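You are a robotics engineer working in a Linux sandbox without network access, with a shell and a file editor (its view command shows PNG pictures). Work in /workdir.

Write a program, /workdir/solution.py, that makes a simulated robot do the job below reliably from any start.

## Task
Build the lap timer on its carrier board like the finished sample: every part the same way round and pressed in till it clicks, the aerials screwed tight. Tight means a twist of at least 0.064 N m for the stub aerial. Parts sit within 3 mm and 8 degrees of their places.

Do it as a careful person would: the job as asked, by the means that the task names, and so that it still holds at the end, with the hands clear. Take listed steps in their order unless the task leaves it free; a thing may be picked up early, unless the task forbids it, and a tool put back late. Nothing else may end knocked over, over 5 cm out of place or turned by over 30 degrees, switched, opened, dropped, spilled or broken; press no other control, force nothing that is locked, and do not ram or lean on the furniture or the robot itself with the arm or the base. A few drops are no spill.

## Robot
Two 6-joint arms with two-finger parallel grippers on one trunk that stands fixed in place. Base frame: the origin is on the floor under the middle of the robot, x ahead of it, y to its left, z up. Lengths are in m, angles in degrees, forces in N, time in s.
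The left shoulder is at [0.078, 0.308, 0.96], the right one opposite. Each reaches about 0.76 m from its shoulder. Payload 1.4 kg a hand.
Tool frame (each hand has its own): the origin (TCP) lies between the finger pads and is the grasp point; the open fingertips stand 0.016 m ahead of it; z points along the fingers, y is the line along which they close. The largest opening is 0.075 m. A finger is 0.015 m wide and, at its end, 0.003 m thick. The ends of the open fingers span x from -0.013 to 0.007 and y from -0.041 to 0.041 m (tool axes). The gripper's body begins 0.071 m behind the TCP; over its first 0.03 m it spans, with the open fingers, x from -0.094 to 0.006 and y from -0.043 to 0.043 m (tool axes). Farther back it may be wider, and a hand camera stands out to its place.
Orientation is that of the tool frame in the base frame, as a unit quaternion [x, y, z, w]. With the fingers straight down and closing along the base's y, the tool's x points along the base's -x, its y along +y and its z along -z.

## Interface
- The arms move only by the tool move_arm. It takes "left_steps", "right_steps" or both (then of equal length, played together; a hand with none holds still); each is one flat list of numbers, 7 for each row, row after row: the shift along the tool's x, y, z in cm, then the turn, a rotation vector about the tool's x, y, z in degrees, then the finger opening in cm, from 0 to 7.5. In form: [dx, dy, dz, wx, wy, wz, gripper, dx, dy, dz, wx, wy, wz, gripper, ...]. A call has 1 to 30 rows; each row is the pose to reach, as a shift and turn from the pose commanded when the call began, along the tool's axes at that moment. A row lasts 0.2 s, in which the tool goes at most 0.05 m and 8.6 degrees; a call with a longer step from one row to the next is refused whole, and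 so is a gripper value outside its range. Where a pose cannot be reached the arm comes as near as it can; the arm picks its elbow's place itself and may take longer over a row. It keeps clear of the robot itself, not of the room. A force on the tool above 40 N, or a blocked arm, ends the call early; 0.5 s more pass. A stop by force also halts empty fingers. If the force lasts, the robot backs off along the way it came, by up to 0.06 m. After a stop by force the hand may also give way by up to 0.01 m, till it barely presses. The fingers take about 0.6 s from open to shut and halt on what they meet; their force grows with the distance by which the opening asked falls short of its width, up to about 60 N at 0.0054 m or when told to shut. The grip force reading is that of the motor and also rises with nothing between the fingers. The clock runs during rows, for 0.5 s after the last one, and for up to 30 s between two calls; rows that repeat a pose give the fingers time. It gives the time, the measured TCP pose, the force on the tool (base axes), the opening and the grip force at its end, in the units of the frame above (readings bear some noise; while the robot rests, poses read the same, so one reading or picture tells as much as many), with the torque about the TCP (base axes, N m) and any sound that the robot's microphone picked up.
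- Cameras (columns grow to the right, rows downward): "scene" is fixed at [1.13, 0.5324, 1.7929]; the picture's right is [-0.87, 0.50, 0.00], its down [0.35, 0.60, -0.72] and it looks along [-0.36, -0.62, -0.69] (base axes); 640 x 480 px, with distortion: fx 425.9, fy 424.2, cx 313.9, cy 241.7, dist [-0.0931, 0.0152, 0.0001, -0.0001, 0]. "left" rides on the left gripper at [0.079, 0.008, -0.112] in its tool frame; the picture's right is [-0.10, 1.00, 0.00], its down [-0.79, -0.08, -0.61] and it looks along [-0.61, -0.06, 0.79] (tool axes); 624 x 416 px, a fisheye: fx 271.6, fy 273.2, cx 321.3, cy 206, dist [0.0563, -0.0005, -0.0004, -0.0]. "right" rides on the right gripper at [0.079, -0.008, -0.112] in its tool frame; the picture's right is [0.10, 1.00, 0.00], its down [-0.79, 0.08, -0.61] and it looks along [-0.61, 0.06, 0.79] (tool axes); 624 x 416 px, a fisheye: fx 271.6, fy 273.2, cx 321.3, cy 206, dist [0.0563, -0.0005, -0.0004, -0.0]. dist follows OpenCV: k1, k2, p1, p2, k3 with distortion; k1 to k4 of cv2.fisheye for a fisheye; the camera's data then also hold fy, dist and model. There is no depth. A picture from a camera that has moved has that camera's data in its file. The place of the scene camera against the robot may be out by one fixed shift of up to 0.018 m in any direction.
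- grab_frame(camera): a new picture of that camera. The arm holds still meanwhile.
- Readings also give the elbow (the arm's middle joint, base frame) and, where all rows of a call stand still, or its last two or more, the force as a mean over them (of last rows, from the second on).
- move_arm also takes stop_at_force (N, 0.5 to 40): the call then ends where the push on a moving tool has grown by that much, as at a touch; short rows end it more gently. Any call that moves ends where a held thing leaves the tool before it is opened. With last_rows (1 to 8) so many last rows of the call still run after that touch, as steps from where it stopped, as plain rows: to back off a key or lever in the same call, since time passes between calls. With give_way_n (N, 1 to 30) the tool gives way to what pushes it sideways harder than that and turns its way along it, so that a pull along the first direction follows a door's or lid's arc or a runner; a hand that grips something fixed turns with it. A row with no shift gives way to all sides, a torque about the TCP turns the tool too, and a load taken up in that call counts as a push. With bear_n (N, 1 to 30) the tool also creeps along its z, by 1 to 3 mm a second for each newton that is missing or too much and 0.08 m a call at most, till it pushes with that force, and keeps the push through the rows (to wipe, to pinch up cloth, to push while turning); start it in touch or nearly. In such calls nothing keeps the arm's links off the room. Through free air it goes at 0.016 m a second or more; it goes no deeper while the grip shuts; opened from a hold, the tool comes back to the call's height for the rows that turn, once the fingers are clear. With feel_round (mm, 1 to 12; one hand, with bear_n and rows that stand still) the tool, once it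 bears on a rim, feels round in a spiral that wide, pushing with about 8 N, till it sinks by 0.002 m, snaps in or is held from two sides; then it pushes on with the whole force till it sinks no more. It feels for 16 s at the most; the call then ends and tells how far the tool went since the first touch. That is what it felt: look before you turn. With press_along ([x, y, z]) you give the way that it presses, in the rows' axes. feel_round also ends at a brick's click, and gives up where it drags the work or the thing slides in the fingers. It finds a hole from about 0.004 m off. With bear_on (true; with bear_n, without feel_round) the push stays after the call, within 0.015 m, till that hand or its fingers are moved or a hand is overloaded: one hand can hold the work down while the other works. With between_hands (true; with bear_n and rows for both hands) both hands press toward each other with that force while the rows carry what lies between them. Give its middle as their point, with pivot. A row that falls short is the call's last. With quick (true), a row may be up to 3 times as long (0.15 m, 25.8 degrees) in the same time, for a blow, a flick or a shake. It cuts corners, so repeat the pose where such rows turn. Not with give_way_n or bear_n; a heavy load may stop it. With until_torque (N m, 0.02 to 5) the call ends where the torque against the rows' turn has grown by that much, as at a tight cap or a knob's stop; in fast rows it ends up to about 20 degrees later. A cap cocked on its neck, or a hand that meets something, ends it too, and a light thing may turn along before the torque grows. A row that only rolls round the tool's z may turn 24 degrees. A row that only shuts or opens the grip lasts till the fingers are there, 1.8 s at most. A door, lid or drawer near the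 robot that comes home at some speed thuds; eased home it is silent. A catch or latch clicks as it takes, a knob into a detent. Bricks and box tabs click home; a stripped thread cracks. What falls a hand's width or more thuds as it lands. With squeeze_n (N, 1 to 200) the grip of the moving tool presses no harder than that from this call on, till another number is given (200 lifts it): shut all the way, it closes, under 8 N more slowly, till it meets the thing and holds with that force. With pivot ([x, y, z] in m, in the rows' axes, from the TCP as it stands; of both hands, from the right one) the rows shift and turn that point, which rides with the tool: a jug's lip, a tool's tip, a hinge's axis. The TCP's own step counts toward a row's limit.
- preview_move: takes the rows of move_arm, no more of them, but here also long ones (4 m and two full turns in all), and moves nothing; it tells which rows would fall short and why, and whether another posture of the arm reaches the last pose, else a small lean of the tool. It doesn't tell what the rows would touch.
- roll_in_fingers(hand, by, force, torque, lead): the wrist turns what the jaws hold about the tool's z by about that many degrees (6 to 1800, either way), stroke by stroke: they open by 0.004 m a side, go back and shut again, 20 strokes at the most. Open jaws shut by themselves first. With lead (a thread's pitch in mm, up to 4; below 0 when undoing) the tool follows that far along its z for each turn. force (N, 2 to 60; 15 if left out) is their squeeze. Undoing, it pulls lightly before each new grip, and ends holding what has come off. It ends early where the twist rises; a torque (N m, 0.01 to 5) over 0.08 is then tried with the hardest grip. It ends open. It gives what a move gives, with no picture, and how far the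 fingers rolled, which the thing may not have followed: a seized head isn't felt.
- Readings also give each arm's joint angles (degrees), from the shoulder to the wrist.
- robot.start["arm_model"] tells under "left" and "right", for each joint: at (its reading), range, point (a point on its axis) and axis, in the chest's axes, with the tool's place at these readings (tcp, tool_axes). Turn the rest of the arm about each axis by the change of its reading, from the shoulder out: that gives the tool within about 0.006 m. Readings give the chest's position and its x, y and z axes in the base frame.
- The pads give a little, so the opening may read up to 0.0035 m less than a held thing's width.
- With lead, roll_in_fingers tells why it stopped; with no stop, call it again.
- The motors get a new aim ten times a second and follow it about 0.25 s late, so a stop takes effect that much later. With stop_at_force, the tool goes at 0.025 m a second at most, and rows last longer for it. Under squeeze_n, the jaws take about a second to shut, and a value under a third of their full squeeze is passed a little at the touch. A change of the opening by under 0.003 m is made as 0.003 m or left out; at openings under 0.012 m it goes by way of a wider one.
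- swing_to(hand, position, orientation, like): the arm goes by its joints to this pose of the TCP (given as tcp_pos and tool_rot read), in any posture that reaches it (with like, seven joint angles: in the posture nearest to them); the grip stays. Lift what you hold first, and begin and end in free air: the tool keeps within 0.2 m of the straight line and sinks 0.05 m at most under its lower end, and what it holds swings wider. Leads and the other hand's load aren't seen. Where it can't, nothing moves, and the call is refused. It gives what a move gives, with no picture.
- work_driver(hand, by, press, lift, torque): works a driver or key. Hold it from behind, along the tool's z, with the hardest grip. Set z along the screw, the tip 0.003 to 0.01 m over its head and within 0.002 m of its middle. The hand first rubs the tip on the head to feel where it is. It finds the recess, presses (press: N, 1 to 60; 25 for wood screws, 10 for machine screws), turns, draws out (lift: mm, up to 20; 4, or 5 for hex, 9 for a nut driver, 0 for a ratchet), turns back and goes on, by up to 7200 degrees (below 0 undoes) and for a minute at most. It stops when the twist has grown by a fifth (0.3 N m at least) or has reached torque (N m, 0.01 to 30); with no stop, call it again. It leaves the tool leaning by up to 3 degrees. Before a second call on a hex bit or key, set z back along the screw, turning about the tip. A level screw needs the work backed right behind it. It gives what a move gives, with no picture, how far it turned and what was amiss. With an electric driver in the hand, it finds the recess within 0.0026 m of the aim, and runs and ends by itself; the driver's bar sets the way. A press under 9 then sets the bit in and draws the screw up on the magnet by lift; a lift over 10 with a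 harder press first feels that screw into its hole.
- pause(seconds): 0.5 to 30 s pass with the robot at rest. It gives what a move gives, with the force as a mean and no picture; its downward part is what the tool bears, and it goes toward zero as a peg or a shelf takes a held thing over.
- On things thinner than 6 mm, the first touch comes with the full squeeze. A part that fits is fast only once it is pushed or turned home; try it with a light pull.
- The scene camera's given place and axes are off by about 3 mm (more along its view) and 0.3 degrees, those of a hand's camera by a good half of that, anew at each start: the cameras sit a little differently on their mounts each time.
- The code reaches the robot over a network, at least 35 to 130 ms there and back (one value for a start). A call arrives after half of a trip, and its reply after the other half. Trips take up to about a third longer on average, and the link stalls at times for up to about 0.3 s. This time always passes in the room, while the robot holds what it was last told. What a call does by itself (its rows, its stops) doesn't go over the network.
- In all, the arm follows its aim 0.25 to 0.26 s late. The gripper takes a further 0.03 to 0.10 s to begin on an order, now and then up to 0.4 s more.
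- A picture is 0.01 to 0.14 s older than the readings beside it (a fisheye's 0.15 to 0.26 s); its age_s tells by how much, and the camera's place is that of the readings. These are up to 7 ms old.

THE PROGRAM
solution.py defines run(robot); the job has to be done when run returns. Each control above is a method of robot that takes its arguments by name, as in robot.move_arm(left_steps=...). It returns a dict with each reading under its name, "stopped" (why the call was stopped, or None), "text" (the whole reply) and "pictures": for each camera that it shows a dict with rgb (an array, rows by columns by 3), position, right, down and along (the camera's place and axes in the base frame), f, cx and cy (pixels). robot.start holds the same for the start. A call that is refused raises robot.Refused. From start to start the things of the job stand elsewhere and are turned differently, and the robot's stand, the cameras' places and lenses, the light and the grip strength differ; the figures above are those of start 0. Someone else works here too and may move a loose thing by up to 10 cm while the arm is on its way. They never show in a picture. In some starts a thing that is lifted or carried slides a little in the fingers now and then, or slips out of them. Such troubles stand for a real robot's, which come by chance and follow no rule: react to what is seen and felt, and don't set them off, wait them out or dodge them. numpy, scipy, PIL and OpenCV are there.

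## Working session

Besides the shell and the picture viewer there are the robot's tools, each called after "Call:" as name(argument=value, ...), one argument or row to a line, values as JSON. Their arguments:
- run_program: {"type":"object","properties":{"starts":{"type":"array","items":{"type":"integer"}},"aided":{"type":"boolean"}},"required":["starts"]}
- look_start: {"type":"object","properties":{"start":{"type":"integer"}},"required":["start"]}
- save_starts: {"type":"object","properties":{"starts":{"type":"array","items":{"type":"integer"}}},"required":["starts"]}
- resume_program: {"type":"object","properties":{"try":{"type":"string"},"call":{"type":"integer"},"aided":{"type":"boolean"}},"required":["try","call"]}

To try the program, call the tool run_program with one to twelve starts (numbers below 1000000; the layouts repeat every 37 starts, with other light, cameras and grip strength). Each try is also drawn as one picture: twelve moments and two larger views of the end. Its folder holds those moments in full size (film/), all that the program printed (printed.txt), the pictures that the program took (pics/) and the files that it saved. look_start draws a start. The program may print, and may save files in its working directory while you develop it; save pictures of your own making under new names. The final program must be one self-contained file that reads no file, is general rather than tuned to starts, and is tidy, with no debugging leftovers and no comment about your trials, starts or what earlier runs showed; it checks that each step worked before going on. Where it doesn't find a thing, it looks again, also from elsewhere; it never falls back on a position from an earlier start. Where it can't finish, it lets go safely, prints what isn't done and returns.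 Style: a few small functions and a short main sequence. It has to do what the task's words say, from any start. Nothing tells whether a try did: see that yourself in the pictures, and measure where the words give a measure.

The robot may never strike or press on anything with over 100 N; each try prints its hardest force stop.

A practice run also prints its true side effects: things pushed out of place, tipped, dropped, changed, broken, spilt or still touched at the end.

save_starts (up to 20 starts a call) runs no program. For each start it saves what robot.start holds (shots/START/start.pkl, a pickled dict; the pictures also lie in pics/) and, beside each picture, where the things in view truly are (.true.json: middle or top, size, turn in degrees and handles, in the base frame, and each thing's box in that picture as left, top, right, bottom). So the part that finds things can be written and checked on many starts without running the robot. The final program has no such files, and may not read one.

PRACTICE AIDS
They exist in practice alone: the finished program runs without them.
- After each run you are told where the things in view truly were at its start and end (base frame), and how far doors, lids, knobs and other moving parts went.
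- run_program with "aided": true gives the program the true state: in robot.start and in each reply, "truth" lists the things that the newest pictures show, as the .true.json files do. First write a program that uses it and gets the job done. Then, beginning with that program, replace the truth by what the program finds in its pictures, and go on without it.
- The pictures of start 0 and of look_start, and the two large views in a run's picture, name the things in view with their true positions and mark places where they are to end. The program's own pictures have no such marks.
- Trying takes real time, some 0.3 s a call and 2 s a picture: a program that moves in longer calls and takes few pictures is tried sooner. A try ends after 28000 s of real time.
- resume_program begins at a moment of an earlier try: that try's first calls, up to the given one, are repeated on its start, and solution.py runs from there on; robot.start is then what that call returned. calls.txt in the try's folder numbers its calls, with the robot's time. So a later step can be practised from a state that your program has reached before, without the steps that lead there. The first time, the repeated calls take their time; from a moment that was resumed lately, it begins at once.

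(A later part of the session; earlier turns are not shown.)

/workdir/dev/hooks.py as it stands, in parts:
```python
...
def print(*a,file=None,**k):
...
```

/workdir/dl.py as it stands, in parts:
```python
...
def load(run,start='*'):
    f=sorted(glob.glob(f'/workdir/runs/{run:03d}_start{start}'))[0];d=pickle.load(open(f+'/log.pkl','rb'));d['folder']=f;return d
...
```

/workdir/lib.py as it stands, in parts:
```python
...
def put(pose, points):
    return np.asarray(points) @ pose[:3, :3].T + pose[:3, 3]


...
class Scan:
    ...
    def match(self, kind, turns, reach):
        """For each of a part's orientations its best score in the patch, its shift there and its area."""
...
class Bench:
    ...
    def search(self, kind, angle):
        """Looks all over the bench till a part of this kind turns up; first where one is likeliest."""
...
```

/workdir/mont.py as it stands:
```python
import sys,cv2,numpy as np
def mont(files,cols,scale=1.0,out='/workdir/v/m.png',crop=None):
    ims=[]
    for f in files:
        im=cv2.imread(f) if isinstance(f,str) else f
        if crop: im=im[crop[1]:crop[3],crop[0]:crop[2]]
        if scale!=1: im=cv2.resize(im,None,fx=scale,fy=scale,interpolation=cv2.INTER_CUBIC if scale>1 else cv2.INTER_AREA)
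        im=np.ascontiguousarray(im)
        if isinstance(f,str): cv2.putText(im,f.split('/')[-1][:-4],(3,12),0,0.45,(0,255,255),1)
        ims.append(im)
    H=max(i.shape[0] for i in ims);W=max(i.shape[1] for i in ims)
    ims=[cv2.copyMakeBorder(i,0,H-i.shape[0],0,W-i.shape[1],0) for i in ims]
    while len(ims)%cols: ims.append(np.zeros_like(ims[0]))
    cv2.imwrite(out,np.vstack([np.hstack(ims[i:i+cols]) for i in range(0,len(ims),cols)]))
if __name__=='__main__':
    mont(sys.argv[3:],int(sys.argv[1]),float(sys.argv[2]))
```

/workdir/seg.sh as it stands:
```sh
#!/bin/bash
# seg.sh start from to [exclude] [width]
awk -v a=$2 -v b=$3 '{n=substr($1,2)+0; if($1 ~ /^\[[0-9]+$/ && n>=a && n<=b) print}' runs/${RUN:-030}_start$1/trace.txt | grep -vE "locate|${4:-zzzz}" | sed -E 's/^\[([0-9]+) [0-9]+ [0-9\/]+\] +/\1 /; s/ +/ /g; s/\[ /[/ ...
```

```bash
cd /workdir; ./seg.sh 588 977 1074 "scan|lag" 190; echo; ./seg.sh 577 1173 1304 "scan|lag" 190
```

```text
977 INSTALL menu knob [-50. -93. 8.]
979 take menu knob [-150.1 247.1 -3.4] yaw 23 tilt 0 q0.69 left p5 y-7 l-0 cost 5.8
986 FREE True 10.4
988 taken w18.7 slip [0.4 -0.5 0.4 0. 0.6 -0. ]
988 goal SEAT ('p5 y59 l0', 'slack 6')
991 AT [-1.1 -5.5 3. -8.4 6.4 0.4] raw [-0.2 -4.3 -0.4 -10.7 7.9 0.4] slip [-6.8 -0.4 -5.3 0.1 -1.4 -0. ] m0.55 
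994 ON [-1.7 0.8 0.1 -7.8 6.8 0.2] raw [-1.3 1.4 -1.7 -8.6 7.3 0.2] slip [-6.8 -0.6 -4.6 0.1 -1.9 -0. ] m0.51 want z8.5
998 HOOKED [-1.2 -1.6] [0.5 0.6] [-3.5 9.1 -8.2 2.1 1. -0.3]
999 AT [-3.5 7.9 -7.6 1.8 1.8 -0.2] raw [-3.4 8.1 -7.9 1.8 1.9 -0.1] slip [-6.7 0.1 -4.7 0.1 -1.9 0. ] m0.42 
999 SITS False [8.7 -7.6 2.5]
1001 FREE True 14.8
1004 AT [0.2 -0.5 10. -8.4 6.5 -0.1] raw [0.4 -0.2 9. -8.9 6.8 -0.1] slip [-6. -0.3 -4.7 0.1 -2.5 -0. ] m0.62 
1007 ON [-1. 2.3 1. -7. 6.5 0.1] raw [-0.5 3. -0.7 -7.6 6.8 0. ] slip [-6.1 -0.6 -3.7 0.1 -3. -0. ] m0.54 want z8.5
1011 HOOKED [-1.2 -1.6] [-0.6 -0.8] [-4.8 2.7 0.5 1. 0.9 -0.3]
1012 AT [-5.1 0.3 0.7 0.3 1.7 -0.3] raw [-4.9 0.6 0.1 -0.1 1.9 -0.3] slip [-6.5 -0.5 -4.7 0.1 -3.3 -0. ] m0.52 
1012 SITS False [5.1 0.7 1.7]
1014 FREE True 16.2
1017 AT [0.7 -2.9 11.3 -8.6 6.5 0.3] raw [0.9 -2.7 10.5 -9.1 6.8 0.3] slip [-5.9 -0.3 -4.7 0.1 -4. 0. ] m0.62 
1020 ON [0.2 2.3 2.3 -7.1 6.5 -0.1] raw [0.7 3. 0.6 -7.7 6.8 -0.1] slip [-6.1 -0.5 -4. 0.1 -4.5 -0. ] m0.59 want z8.5
1024 HOOKED [-1.2 -1.6] [1.5 2.1] [-3.8 9.1 -6.9 1.9 1.4 -0.2]
1025 AT [-4.4 7.3 -7. 1.7 2.1 -0.2] raw [-4.2 7.5 -7.4 1.7 2.1 -0.1] slip [-6.5 0.1 -4.5 0.1 -4.6 0. ] m0.44 
1025 SITS False [8.5 -7. 2.7]
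1027 FREE True 15.6
1030 AT [-0.9 -1.2 7.6 -8.1 6.4 0. ] raw [-0.6 -0.9 6.6 -8.7 6.7 -0. ] slip [-5.9 -0.2 -4.5 0.1 -5.2 0. ] m0.60 
1033 ON [-1.3 1.3 1.1 -7.2 6.5 -0.2] raw [-0.8 2.1 -0.6 -7.9 6.9 -0.2] slip [-6.1 -0.4 -3.8 0.1 -5.8 -0. ] m0.55 want z8.5
1037 HOOKED [-1.2 -1.6] [0.5 0.6] [-4.1 9.5 -7.4 2.2 1.4 -0.2]
1038 AT [-4.2 7.1 -6.8 1.7 1.8 -0.4] raw [-4.1 7.4 -7.2 1.9 1.8 -0.3] slip [-6.6 0.1 -4.2 0.1 -5.8 0. ] m0.41 
1038 SITS False [8.3 -6.8 2.5]
1040 FREE True 16.5
1040 ABANDON w18.7 [-53.1 -84.9 47.1]
1042 FREE True 14.3
1042 goal stage (([-143. , 55. , -11.5]), 'p11 y-31 l-0', 'slack 21')
1048 TROUBLE the menu knob did not go into its socket 
1051 take menu knob [-135.9 51.2 -3.5] yaw 10 tilt 0 q0.47 right p5 y55 l-0 cost 0.9
1058 FREE True 10.9
1060 taken w18.7 slip [1. 0.2 0.8 -0. -1.2 0.1]
1060 goal SEAT ('p5 y-72 l0', 'slack 18')
1063 AT [-2.6 -2.9 12.3 -9.7 -4.2 0.5] raw [-2. -4.1 11.1 -9.2 -4. 0.7] slip [1.6 0.8 0.7 0. -1.7 0.3] m0.67 
1066 ON [-5.2 -0.3 6.9 -10.5 -3.9 -0.1] raw [-4.5 -2.2 5.3 -11.4 -4.3 -0.1] slip [-0.4 1.2 2.6 0.1 -0.7 0.3] m0.71 want z8.5
1070 HOOKED [0.8 -1.8] [0.3 -0.7] [-1. -2.7 -0.4 -0.6 0.2 -0.2]
1071 <move_arm> {'heard': 'snap'}
1071 PUSH 21 True [-0.7 -0.5 -1.3 -0. 0. -0.1]
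1074 INSTALL stub aerial [58. 81. 5.9]
1074 SEARCH stub aerial 1

1173 INSTALL green key cap [-50. -61. 4.8]
1176 take green key cap [-145.2 -111. -6. ] yaw -19 tilt 180 q0.79 right p-10 y-64 l-0 cost 33.2
1183 FREE True 10.4
1185 taken w13.6 slip [1.2 -0.1 -1.4 0. -0.6 -0. ]
1185 goal stage (([-149.8, -112.2, -4.2]), 'p80 y-30 l2', 'slack 8')
1193 take green key cap [-148.2 -115. -6. ] yaw 6 tilt 0 q0.77 right p-10 y-69 l-0 cost 1.4
1200 FREE True 10.4
1202 taken w15.7 slip [2.2 0.4 1.3 0. 0.3 0. ]
1202 goal SEAT ('p-10 y147 l0', 'slack 13')
1206 AT [-4.7 -3.5 6.5 -4.6 -9. -1.4] raw [-4.9 -3.4 5.5 -4.5 -9. -1.4] slip [1.7 0.4 1. 0. 0.3 0. ] m0.26 
1209 ON [-5.2 -3.1 -0.5 -4.8 -7.9 0.2] raw [-5.6 -2.9 -2.3 -5.2 -8.5 0. ] slip [1.4 0.3 1.7 0. 0.2 -0. ] m0.37 want z4.1
1213 HOOKED [1.8 -0.9] [-0.7 0.4] [-4.9 -0.3 -1.2 -0. 1. -0.2]
1214 PUSH 21 False [-1. -0.4 0.1 -0.3 0. 0. ]
1215 PUSH 28 False [-1.5 -0.1 0.3 -0.3 0.4 -0.1]
1216 ABANDON w15.7 [-49.4 -59.5 24.1]
1218 FREE True 9.2
1218 goal stage (([-107. , -396. , -5.5]), 'p-10 y-78 l0', 'slack 40')
1225 TROUBLE the green key cap has shifted in the fingers 
1227 take green key cap [-107.4 -395.5 1.6] yaw 144 tilt 90 q0.87 right p50 y-36 l-0 cost 5.8
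1234 FREE True 11.1
1236 taken w13.4 slip [-0.8 -0.1 0.2 -0. -0.1 -0. ]
1236 goal SEAT ('p-40 y150 l0', 'slack 16')
1239 AT [-5.7 -3.1 7.8 7.2 6.5 -0.9] raw [-5.8 -3.1 7.8 7.5 7. -0.9] slip [-1.3 -0.3 -0.1 -0. 0.2 -0. ] m0.49 
1242 ON [-3.2 -2.1 2.2 7.6 7.6 -0.2] raw [-3.3 -2. 0.5 7.8 7.9 -0.2] slip [-2.3 0. 0.9 0. 0.3 -0. ] m0.41 want z4.1
1246 HOOKED [-1.4 1.5] [0.5 -0.6] [-1.4 -0.2 -0.1 0.1 0.8 -0.2]
1247 PUSH 21 False [0.6 -2.4 2.7 -0.6 -0.7 -0.3]
1248 PUSH 28 False [1.1 -0.6 4.7 0.3 -0.3 -0.2]
1249 AT [1.3 -1.2 4.9 0.2 0. -0.1] raw [1.4 -1.3 4.3 0.5 0.4 -0.1] slip [-2.4 -0.2 0.9 -0. 0.3 -0. ] m0.34 
1249 SITS False [1.8 4.9 0.2]
1251 FREE True 8.4
1254 AT [-2.9 -1. 9.1 7.4 6.9 0.1] raw [-3. -1. 8.8 7.7 7.3 0.1] slip [-2.1 -0.2 1. -0. 0.6 -0. ] m0.52 
1257 ON [-3.2 -2.4 3.4 7.3 7.6 -0. ] raw [-3.3 -2.4 1.7 7.4 7.9 -0.1] slip [-3. 0.1 2.1 0. 0.7 -0. ] m0.44 want z4.1
1261 HOOKED [-1.4 1.5] [-0.7 0.7] [-2.4 1. 0.8 0.2 0.7 -0.2]
1262 PUSH 21 False [0.2 0.6 4.1 -0.1 -0.4 0.1]
1263 PUSH 28 False [-1.3 0.4 3.6 0.1 -0.2 0. ]
1264 AT [-0.4 -0.5 4.2 0.2 -0. 0. ] raw [-0.3 -0.6 3.4 0.3 0.1 0. ] slip [-3. -0.1 1.8 0. 0.7 -0. ] m0.42 
1264 SITS False [0.7 4.2 0.2]
1266 FREE True 9.1
1269 AT [-3.6 -1. 9.6 7.4 6.9 -0.1] raw [-3.7 -1. 9.1 7.7 7.3 -0.1] slip [-2.9 -0. 1.8 0. 1. -0.1] m0.51 
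1272 ON [-2.4 -2.1 3.9 7.4 6.9 -0.3] raw [-2.5 -2. 2.2 7.6 7.2 -0.3] slip [-3.3 0. 2.8 0. 1.2 -0.1] m0.48 want z4.1
1276 HOOKED [-1.4 1.5] [1.8 -1.9] [0.4 -1.8 1.8 0.2 0.6 -0.4]
1277 PUSH 21 False [0.9 -0.9 4.9 -0.2 -0.8 -0.3]
1278 PUSH 28 False [1.7 -0.3 3.8 0.3 -0.5 -0.3]
1279 AT [2.9 0.1 7.1 0.7 -0.5 -0.3] raw [2.9 0. 6.3 1.1 0.3 -0.3] slip [-3.3 -0.1 2.7 0. 1.2 -0.1] m0.31 
1279 SITS False [2.9 7.1 0.9]
1281 FREE True 9.3
1284 AT [-3.7 -1.3 10. 7.4 6.9 0.1] raw [-3.8 -1.3 9.5 7.6 7.4 0. ] slip [-3.3 -0. 2.7 0.1 1.5 -0.1] m0.51 
1287 ON [-1.7 -2.2 4.1 7.4 7.1 -0.1] raw [-1.8 -2.1 2.7 7.6 7.6 -0.1] slip [-3.4 -0. 3. 0. 1.7 -0.1] m0.46 want z4.1
1291 HOOKED [-1.4 1.5] [0.5 -0.6] [0.5 -2.5 2.1 -0.1 0.4 -0.5]
1292 PUSH 21 False [1.4 -1.5 4.5 -0.3 -1. -0.4]
1293 PUSH 28 False [1.8 -0.5 7.3 0.2 -0.5 -0.3]
1294 AT [1.6 -0.6 7.7 0.2 -0.4 -0.2] raw [1.7 -0.7 6.6 0.3 -0.2 -0.2] slip [-3.6 -0.1 2.9 0. 1.7 -0.1] m0.30 
1294 SITS False [1.7 7.7 0.5]
1296 FREE True 8.4
1296 ABANDON w13.4 [-53.5 -57.1 34.3]
1298 FREE True 8.5
1298 goal stage (([-140.2, -117.8, -4.2]), 'p48 y-30 l-0', 'slack 27')
1304 TROUBLE the green key cap did not go into its socket 
```

```bash
cd /workdir; export OMP_NUM_THREADS=1 OPENBLAS_NUM_THREADS=1; cat pv.py; RUN=30 python pv.py 581:1140 581:1143 581:1146 581:1155 581:1163 581:1168 581:1189 581:1194 588:988 588:991 588:994 588:999
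```

```text
"""pv.py start:call ... : the hand camera pictures nearest after these calls"""
from dl import *
import sys,os
ims=[];D={}
for a in sys.argv[1:]:
    s,n=a.split(':');d=D.setdefault(s,None) or load(int(os.environ.get('RUN',30)),s);D[s]=d
    i=next(i for i,v in enumerate(d['views']) if v['n']>=int(n));v=view(d,i);im=v.rgb[:,:,::-1].copy()
    if not os.environ.get('FULL'): im=cv2.resize(im[0:280,112:532],None,fx=1,fy=1)
    cv2.putText(im,f"{s}:{d['views'][i]['n']} v{i} {d['views'][i]['arm']} {np.round(v.joints).astype(int)}",(2,12),0,.42,(255,255,0),1);ims.append(im)
c=3 if not os.environ.get('FULL') else 2
ims+=[0*ims[0]]*(-len(ims)%c);cv2.imwrite('v/m.png',np.vstack([np.hstack(ims[i:i+c]) for i in range(0,len(ims),c)]))
```

View /workdir/v/m.png

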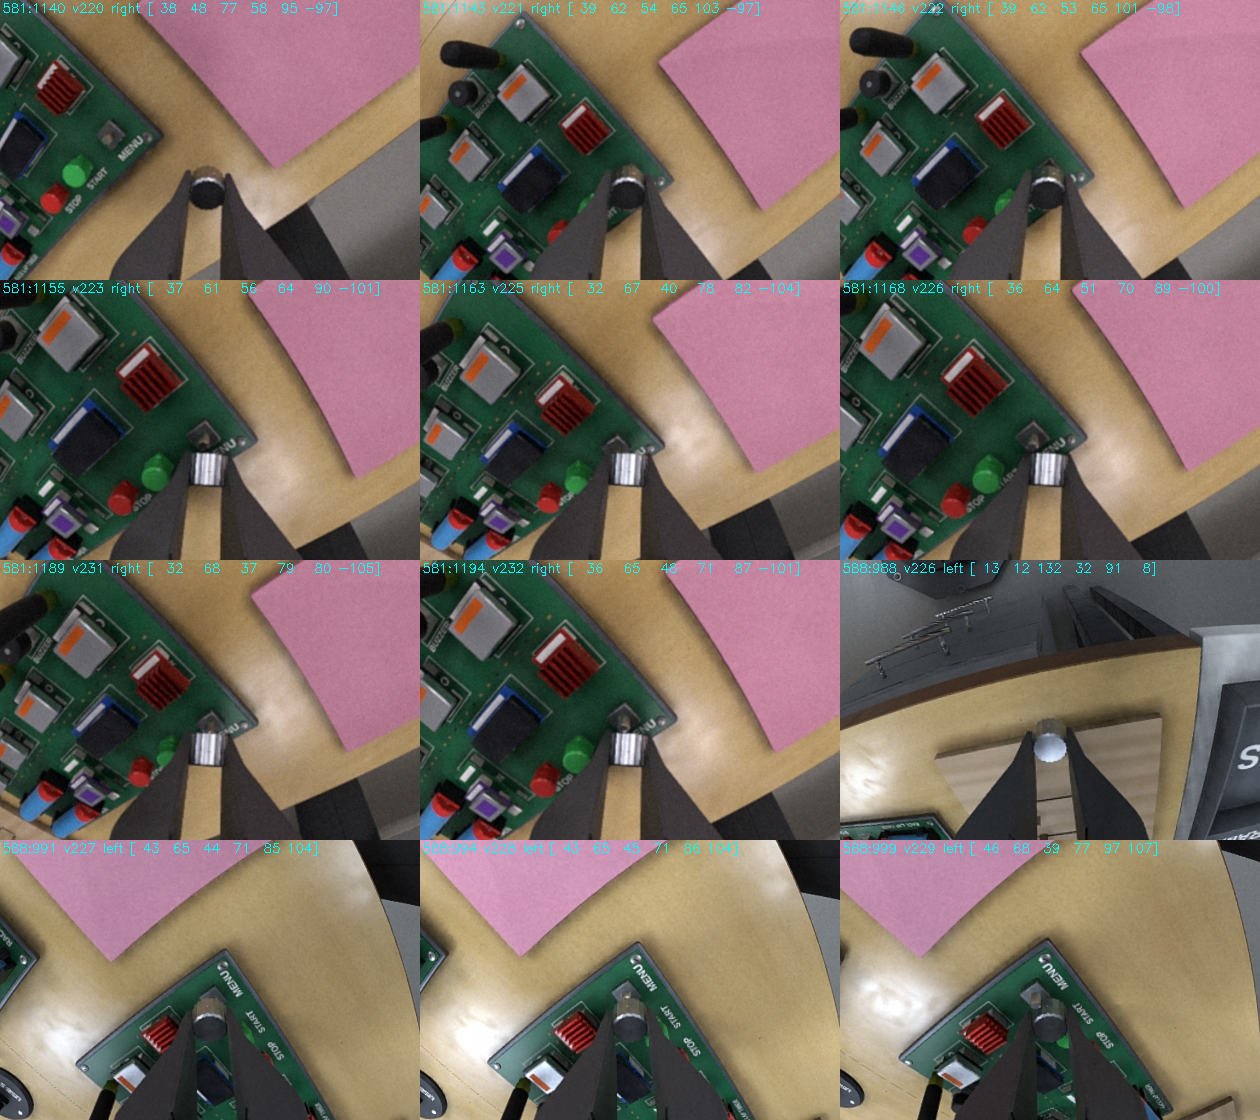

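```bash
cd /workdir; cat > a18.py <<'E'
import re,glob,sys,collections,numpy as np
R=collections.defaultdict(list)
for f in sorted(sum((glob.glob(f'runs/{int(r):03d}_start*/trace.txt') for r in sys.argv[1].split(',')),[])):
    kind=None;cur=None;att=0;pitch=None;on=None
    for l in open(f):
        m=re.match(r'\[(\d+) (\d+) (\d+)/(\d+)\] +(.*)',l)
        if not m: continue
        n,r=m.group(1),m.group(5)
        V=[np.array(x.split(),float) for x in re.findall(r'\[([-\d\. e+]+)\]',r)]
        if r.startswith('take '): kind=r[5:].split(' [')[0];att=0
        elif r.startswith('goal SEAT') and 'None' not in r: pitch=re.search(r"'(p[^']*)'",r).group(1)+' '+re.search(r"slack (-?\d+)",r).group(1)
        elif r.startswith('ON '): on=(V[0],V[1],re.search(r'm(-?[\d.]+)',r).group(1))
        elif r.startswith('HOOKED'):
            cur=dict(id=f.split('/')[1].replace('_start',':')+'@'+n,att=att,way=V[0],felt=V[2],res='-',pitch=pitch,on=on);R[kind].append(cur);att+=1
        elif r.startswith('PUSH') and cur and r.split()[1] in('21','28'):
            w=r.split();cur['res']=('!' if w[1]=='21' else '!!') if w[2]=='True' else 'x'
        elif r.startswith('SITS') and cur and 'sits' not in cur: cur['sits']=r[5:]
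np.set_printoptions(precision=1,suppress=True)
for k,L in R.items():
    if len(sys.argv)>2 and not re.search(sys.argv[2],k): continue
    first=[c for c in L if c['att']==0]
    print(k,len(L),'first',collections.Counter(c['res'] for c in first),'later',collections.Counter(c['res'] for c in L if c['att']))
    if len(sys.argv)>2:
        for c in L:
            if c['att']==0 or c['res'] in '!!': print('  ',c['id'],c['att'],c['pitch'],'way',c['way'],'on',c['on'][0][:3],c['on'][2],'felt',c['felt'][:3],c['res'],c.get('sits',''))
E
python a18.py 29,30; python a18.py 29,30 'knob|cap' | cut -c1-170
```

```text
menu knob 42 first Counter({'!': 13, 'x': 6, '!!': 2, '-': 2}) later Counter({'-': 10, 'x': 8, '!': 1})
green key cap 61 first Counter({'!': 14, 'x': 12, '-': 4}) later Counter({'x': 21, '-': 9, '!': 1})
red key cap 16 first Counter({'!': 13, 'x': 2, '!!': 1}) later Counter()
buzzer 20 first Counter({'x': 9, '!': 8, '!!': 1, '-': 1}) later Counter({'-': 1})
stub aerial 94 first Counter({'-': 68}) later Counter({'-': 26})
processor 18 first Counter({'!': 9, '-': 4, '!!': 1, 'x': 1}) later Counter({'!': 2, 'x': 1})
logger 26 first Counter({'!': 10, 'x': 4, '-': 1}) later Counter({'-': 6, '!': 3, 'x': 1, '!!': 1})
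fuse 23 first Counter({'!': 12, 'x': 5, '-': 2}) later Counter({'-': 2, 'x': 2})
video receiver 58 first Counter({'!': 39, 'x': 6, '-': 3}) later Counter({'!': 6, 'x': 3, '!!': 1})
power module 20 first Counter({'!': 6, 'x': 4, '!!': 2, '-': 1}) later Counter({'-': 3, '!': 2, 'x': 1, '!!': 1})
display 21 first Counter({'!': 6, 'x': 3, '-': 3, '!!': 2}) later Counter({'-': 3, '!': 2, 'x': 1, '!!': 1})
cell 22 first Counter({'!': 15, '!!': 2, 'x': 1, '-': 1}) later Counter({'-': 3})
menu knob 42 first Counter({'!': 13, 'x': 6, '!!': 2, '-': 2}) later Counter({'-': 10, 'x': 8, '!': 1})
   029:483@63 0 p25 y-55 l0 14 way [ 1.  -1.7] on [-1.1  1.9  7. ] 0.68 felt [0.7 1.4 0. ] ! 
   029:490@63 0 p0 y3 l0 23 way [ 2.  -0.1] on [ 2.2 -0.6  8.6] 0.77 felt [0.7 2.  0.9] ! 
   029:493@64 0 p25 y12 l0 19 way [1.9 0.5] on [-3.2 -3.6  8. ] 0.84 felt [-1.3 -0.3  0.5] ! 
   029:494@63 0 p30 y-54 l0 16 way [ 1.1 -1.7] on [-5.4  1.7  7.5] 0.71 felt [-0.1  1.5 -1.1] ! 
   029:495@64 0 p45 y-28 l0 17 way [ 1.7 -1. ] on [ 0.4 -1.9 10.8] 0.49 felt [ 0.4 -0.   2.7] ! 
   029:497@63 0 p35 y-28 l0 27 way [ 1.7 -1. ] on [-1.   3.1  8. ] 0.67 felt [-2.5  2.1  0.9] ! 
   029:503@63 0 p22 y-70 l0 16 way [ 0.6 -1.9] on [0.4 5.7 6.3] 0.73 felt [-1.3 -1.  -0.9] ! 
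   029:504@65 0 p-15 y132 l0 14 way [ 1.6 -1.2] on [-2.5 -0.6  8.5] 0.59 felt [-1.8  1.4  6.1] ! 
   029:508@64 0 p11 y-135 l-0 19 way [-1.5 -1.3] on [-0.9  2.3  8.5] 0.53 felt [1.5 1.5 2.3] !! 
   029:511@63 0 p40 y-43 l0 13 way [ 1.4 -1.4] on [-1.8 -2.1  8.9] 0.70 felt [-0.   0.7  2.1] ! 
   029:515@64 0 p0 y124 l0 14 way [-1.2  1.6] on [ 2.5 -0.6  7.3] 0.75 felt [-1.   0.6 -0.6] ! 
   029:516@63 0 p25 y-34 l0 18 way [ 1.6 -1.2] on [-2.   3.   7.6] 0.74 felt [-2.1  1.3  8. ] x False [2.1 7.4 1.8]
   029:516@143 0 p25 y13 l0 11 way [2.  0.3] on [-5.7  0.8  6.5] 0.84 felt [-2.5 -0.5  6.3] x False [2.5 6.3 1.7]
   029:516@158 1 p25 y13 l0 11 way [2.  0.3] on [-6.2  2.4  7.1] 0.86 felt [-0.6  0.9  0.5] ! 
   030:562@1394 0 p25 y40 l0 25 way [1.4 1.4] on [-5.2 -0.9  8.1] 0.76 felt [-2.2 -1.4  1. ] ! 
   030:566@1230 0 p-20 y89 l0 10 way [0.6 1.9] on [-0.7 -0.4  0.9] 0.78 felt [-0.6  3.  -3.2] ! 
   030:574@1004 0 p5 y-131 l0 28 way [-1.4 -1.4] on [4.9 0.8 8.1] 0.66 felt [-0.1  2.7  3.5] x False [ 2.  -0.3  9.8]
   030:581@1150 0 p-5 y135 l0 12 way [ 1.5 -1.3] on [0.1 1.6 7.2] 0.69 felt [-3.7  0.9  6.2] x False [ 14.1 -11.    1.5]
   030:581@1234 0 p9 y-77 l1 7 way [-0.6  1.9] on [-4.5 -0.2  6.1] 0.65 felt [-4.   3.4  3.2] - False [8.5 4.6 1.7]
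   030:585@1148 0 p40 y-60 l0 15 way [ 1.  -1.7] on [-1.5  4.3  6.1] 0.74 felt [0.9 3.  7.8] x 
   030:585@1191 0 p0 y119 l0 28 way [-1.2  1.6] on [ 1.5 -1.2  6.9] 0.54 felt [-0.2 -1.1  5.3] x False [1.9 5.8 9.1]
   030:585@1449 0 p15 y133 l0 7 way [ 1.5 -1.3] on [-3.3  1.9  4.8] 0.53 felt [-3.5 -1.4  3.5] !! 
   030:588@998 0 p5 y59 l0 6 way [-1.2 -1.6] on [-1.7  0.8  0.1] 0.51 felt [-3.5  9.1 -8.2] - False [ 8.7 -7.6  2.5]
   030:588@1070 0 p5 y-72 l0 18 way [ 0.8 -1.8] on [-5.2 -0.3  6.9] 0.71 felt [-1.  -2.7 -0.4] ! 
green key cap 61 first Counter({'!': 14, 'x': 12, '-': 4}) later Counter({'x': 21, '-': 9, '!': 1})
   029:483@89 0 p0 y59 l0 41 way [-0.8 -1.8] on [-2.2 -7.6 -1.5] 0.53 felt [-15.6 -13.7 -12.7] - False [ 23.  -12.2   5.2]
   029:490@88 0 p0 y66 l0 20 way [-1.  -1.7] on [-3.4  4.6 -1.2] 0.62 felt [-2.5  6.6 -6.2] - False [ 6.7 -5.3  1.4]
   029:490@123 0 p0 y-89 l0 32 way [-0.1 -2. ] on [-3.9 -0.7  4.2] 0.57 felt [ 0.1 -0.6  3.1] x False [1.4 2.6 1.5]
   029:490@199 0 p0 y122 l0 21 way [ 1.2 -1.6] on [-3.   2.6 -3.3] 0.52 felt [-6.4 -0.5 -9.7] - False [ 7.9 -8.6  1.4]
   029:490@294 0 p25 y91 l0 33 way [ 0.1 -2. ] on [-4.9 -1.8  3.6] 0.60 felt [-0.5 -1.5 -0.7] ! 
   029:493@90 0 p30 y-70 l0 14 way [ 0.6 -1.9] on [-1.9  1.2  3.7] 0.62 felt [-0.1  1.1 -0.5] ! 
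   029:494@159 0 p15 y-73 l0 18 way [ 0.7 -1.9] on [-4.8  1.8  2.4] 0.43 felt [ 0.4 -2.3 -0.6] ! 
   029:497@88 0 p-25 y89 l0 7 way [0.9 1.8] on [-0.4 -1.   0.7] 0.73 felt [0.7 2.4 0.3] ! 
   029:503@112 0 p20 y-93 l0 12 way [-0.2 -2. ] on [-1.5  2.7  4.1] 0.59 felt [-0.4  0.   3.1] x False [0.8 4.4 0.3]
   029:503@214 0 p25 y87 l0 24 way [-0. -2.] on [ 2.5 -1.4  3.9] 0.73 felt [-1.4 -1.7  1.8] x 
   029:503@246 0 p15 y2 l0 13 way [2.  0.2] on [-0.1 -1.8  4.1] 0.43 felt [ 3.2 -0.2  3. ] x False [1.3 4.7 0.6]
   029:503@326 0 p20 y-62 l0 21 way [ 0.9 -1.8] on [0.8 3.  3.9] 0.49 felt [1.9 0.1 3.6] x False [1.8 4.1 0.5]
   029:503@500 0 p45 y-102 l0 27 way [0.5 1.9] on [3.4 0.1 3.9] 0.65 felt [0.3 1.  1.8] x False [2.8 3.9 1. ]
   029:504@91 0 p40 y-74 l0 11 way [ 0.5 -1.9] on [-0.5  3.6  2.5] 0.72 felt [ 1.3 -1.2  5. ] x False [5.2 1.1 0.3]
   029:504@123 2 p40 y-74 l0 11 way [ 0.5 -1.9] on [-1.6 -1.6  4.9] 0.64 felt [0.4 2.2 1.1] ! 
   029:508@90 0 p0 y68 l0 18 way [-0.9 -1.8] on [-3.1 -4.4 -3.5] 0.52 felt [-4.6  5.3 -8.8] - 
   029:508@121 0 p0 y-89 l0 17 way [-0.1 -2. ] on [3.7 0.  4.2] 0.54 felt [-1.   0.7  2.4] x False [0.8 3.1 2. ]
   029:508@217 0 p20 y108 l0 9 way [-0.7  1.9] on [-3.  -3.6  3.1] 0.67 felt [-0.4 -1.   0.3] ! 
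   029:511@133 0 p15 y-75 l0 15 way [ 0.7 -1.9] on [-3.2 -0.1  3.9] 0.50 felt [ 0.4 -1.4  0.1] x True [0.5 0.1 0.6]
   029:515@90 0 p20 y76 l0 16 way [-0.4 -2. ] on [-5.1 -2.2  1.9] 0.79 felt [ 0.9  0.7 -2.4] ! 
   029:516@183 0 p-15 y88 l0 9 way [0.4 2. ] on [-0.6 -2.3  1.4] 0.72 felt [ 0.5  2.5 -1.7] ! 
   030:562@1340 0 p25 y-28 l0 10 way [ 1.7 -1.1] on [0.3 3.2 3.9] 0.82 felt [ 2.8 -0.5  3.5] ! 
   030:566@1180 0 p-15 y85 l0 7 way [0.6 1.9] on [-3.3  3.7  4.1] 0.52 felt [ 0.3  3.4 -0.3] ! 
   030:571@1496 0 p30 y-53 l0 14 way [ 1.2 -1.6] on [-6.   1.6  3.5] 0.76 felt [0.4 1.6 1.3] ! 
   030:574@952 0 p5 y-120 l0 35 way [1.1 1.7] on [-1.4  2.1  3.6] 0.72 felt [-0.5  1.9  0.1] ! 
   030:577@1213 0 p-10 y147 l0 13 way [ 1.8 -0.9] on [-5.2 -3.1 -0.5] 0.37 felt [-4.9 -0.3 -1.2] x 
   030:577@1246 0 p-40 y150 l0 16 way [-1.4  1.5] on [-3.2 -2.1  2.2] 0.41 felt [-1.4 -0.2 -0.1] x False [1.8 4.9 0.2]
   030:577@1325 0 p50 y75 l0 49 way [-0.4 -2. ] on [-1.4  0.9  3.9] 0.65 felt [-0.7  0.2  2.4] x False [3.5 4.2 1.4]
   030:581@1099 0 p25 y-74 l0 18 way [ 0.5 -1.9] on [1.3 3.8 3.6] 0.91 felt [-0.3  1.1  0.4] ! 
   030:585@1096 0 p0 y125 l0 25 way [ 1.3 -1.5] on [-0.1  0.9  1.5] 0.62 felt [-0.7 -0.2 -1.8] ! 
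   030:588@948 0 p0 y45 l0 15 way [1.6 1.3] on [-0.  -0.2  3.1] 0.68 felt [1.2 1.  2.4] ! 
red key cap 16 first Counter({'!': 13, 'x': 2, '!!': 1}) later Counter()
   029:483@210 0 p0 y-62 l0 29 way [ 1.2 -1.6] on [-0.4  2.8  3.2] 0.82 felt [-0.2 -3.6  2.8] x True [ 0.6 -0.4  0.9]
   029:490@320 0 p-10 y73 l0 20 way [-0.9 -1.8] on [-2.3  1.2  3.2] 0.77 felt [-0.5  2.5 -0.2] ! 
   029:494@185 0 p20 y-74 l0 13 way [ 0.4 -1.9] on [2.6 1.7 3.9] 0.69 felt [-0.3  1.5 -0.5] ! 
   029:495@126 0 p35 y-32 l0 13 way [ 1.6 -1.2] on [-1.5 -2.   3.9] 0.76 felt [-1.2  0.3 -0.6] !! 
   029:497@114 0 p25 y-61 l0 13 way [ 0.9 -1.8] on [-8.7  5.6 -1.8] 0.45 felt [1.2 0.5 0.2] ! 
   029:504@148 0 p35 y-66 l0 15 way [ 0.8 -1.9] on [ 1.7 -3.3  5.3] 0.57 felt [0.6 1.  2. ] ! 
   029:508@243 0 p0 y60 l0 29 way [-1.2 -1.6] on [-2.6  3.3  2.6] 0.75 felt [ 0.3  1.6 -1.1] ! 
   029:511@276 0 p35 y-71 l0 17 way [ 0.6 -1.9] on [-3.7  4.   3. ] 0.66 felt [-0.7  0.5  0. ] ! 
   029:515@115 0 p-10 y130 l0 8 way [ 1.4 -1.4] on [-2.5 -3.1  3.4] 0.84 felt [-2.3  1.2 -2. ] ! 
   029:516@208 0 p-10 y92 l0 9 way [-0.2 -2. ] on [ 0.1 -0.4 -0.1] 0.82 felt [-0.1  2.9 -1.3] ! 
   030:562@1368 0 p30 y-73 l0 16 way [ 0.5 -1.9] on [-3.2  4.7  2.8] 0.88 felt [0.7 0.4 0.3] ! 
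   030:566@1205 0 p-10 y89 l0 11 way [0.4 2. ] on [-3.1  0.4  1.7] 0.84 felt [-0.2  3.3 -2.1] ! 
   030:574@977 0 p0 y51 l0 43 way [-1.4 -1.4] on [ 1.8 -1.1  3.5] 0.83 felt [ 0.3  1.8 -0.3] x True [ 0.9 -0.1  1. ]
   030:581@1124 0 p25 y-85 l0 20 way [ 0.1 -2. ] on [1.6 5.1 3. ] 0.82 felt [-0.1  0.8  0.3] ! 
   030:585@1123 0 p30 y-62 l0 14 way [ 0.9 -1.8] on [-3.3  1.7  3.4] 0.80 felt [0.9 0.8 0.7] ! 
   030:588@973 0 p5 y-93 l0 18 way [-0.2 -2. ] on [-4.1  4.9  1.4] 0.89 felt [-0.1  0.3 -1.5] ! 
```

```bash
cd /workdir; export OMP_NUM_THREADS=1 OPENBLAS_NUM_THREADS=1; cat > tru.py <<'E'
"""tru.py RUN START NAME [from to]: the true poses of a thing along a run, when they change"""
from dl import *
import sys
d=load(int(sys.argv[1]),sys.argv[2]);a,b=(int(x) for x in sys.argv[4:6]) if len(sys.argv)>4 else (0,9999);last=None
for v in d['views']:
    if a<=v['n']<=b and v['truth']:
        T=[(tuple(np.round(put(v['base'],np.multiply(t['centre'],1e3))).astype(int).tolist()),t['yaw'],t['tilt']) for t in v['truth'] if sys.argv[3] in t['name']]
        T=[t for t in T if not (t[0][0]>20 and t[0][1]<-180 and t[0][1]>-420)]
        if T and T!=last: print(v['n'],T);last=T
E
python tru.py 30 577 'green key' 1170 1390; RUN=30 python pv.py 577:1175 577:1179 577:1185 577:1192 577:1196 577:1202 577:1209 577:1226 577:1236 577:1242 577:1306 577:1321
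```

```text
(no output)
```

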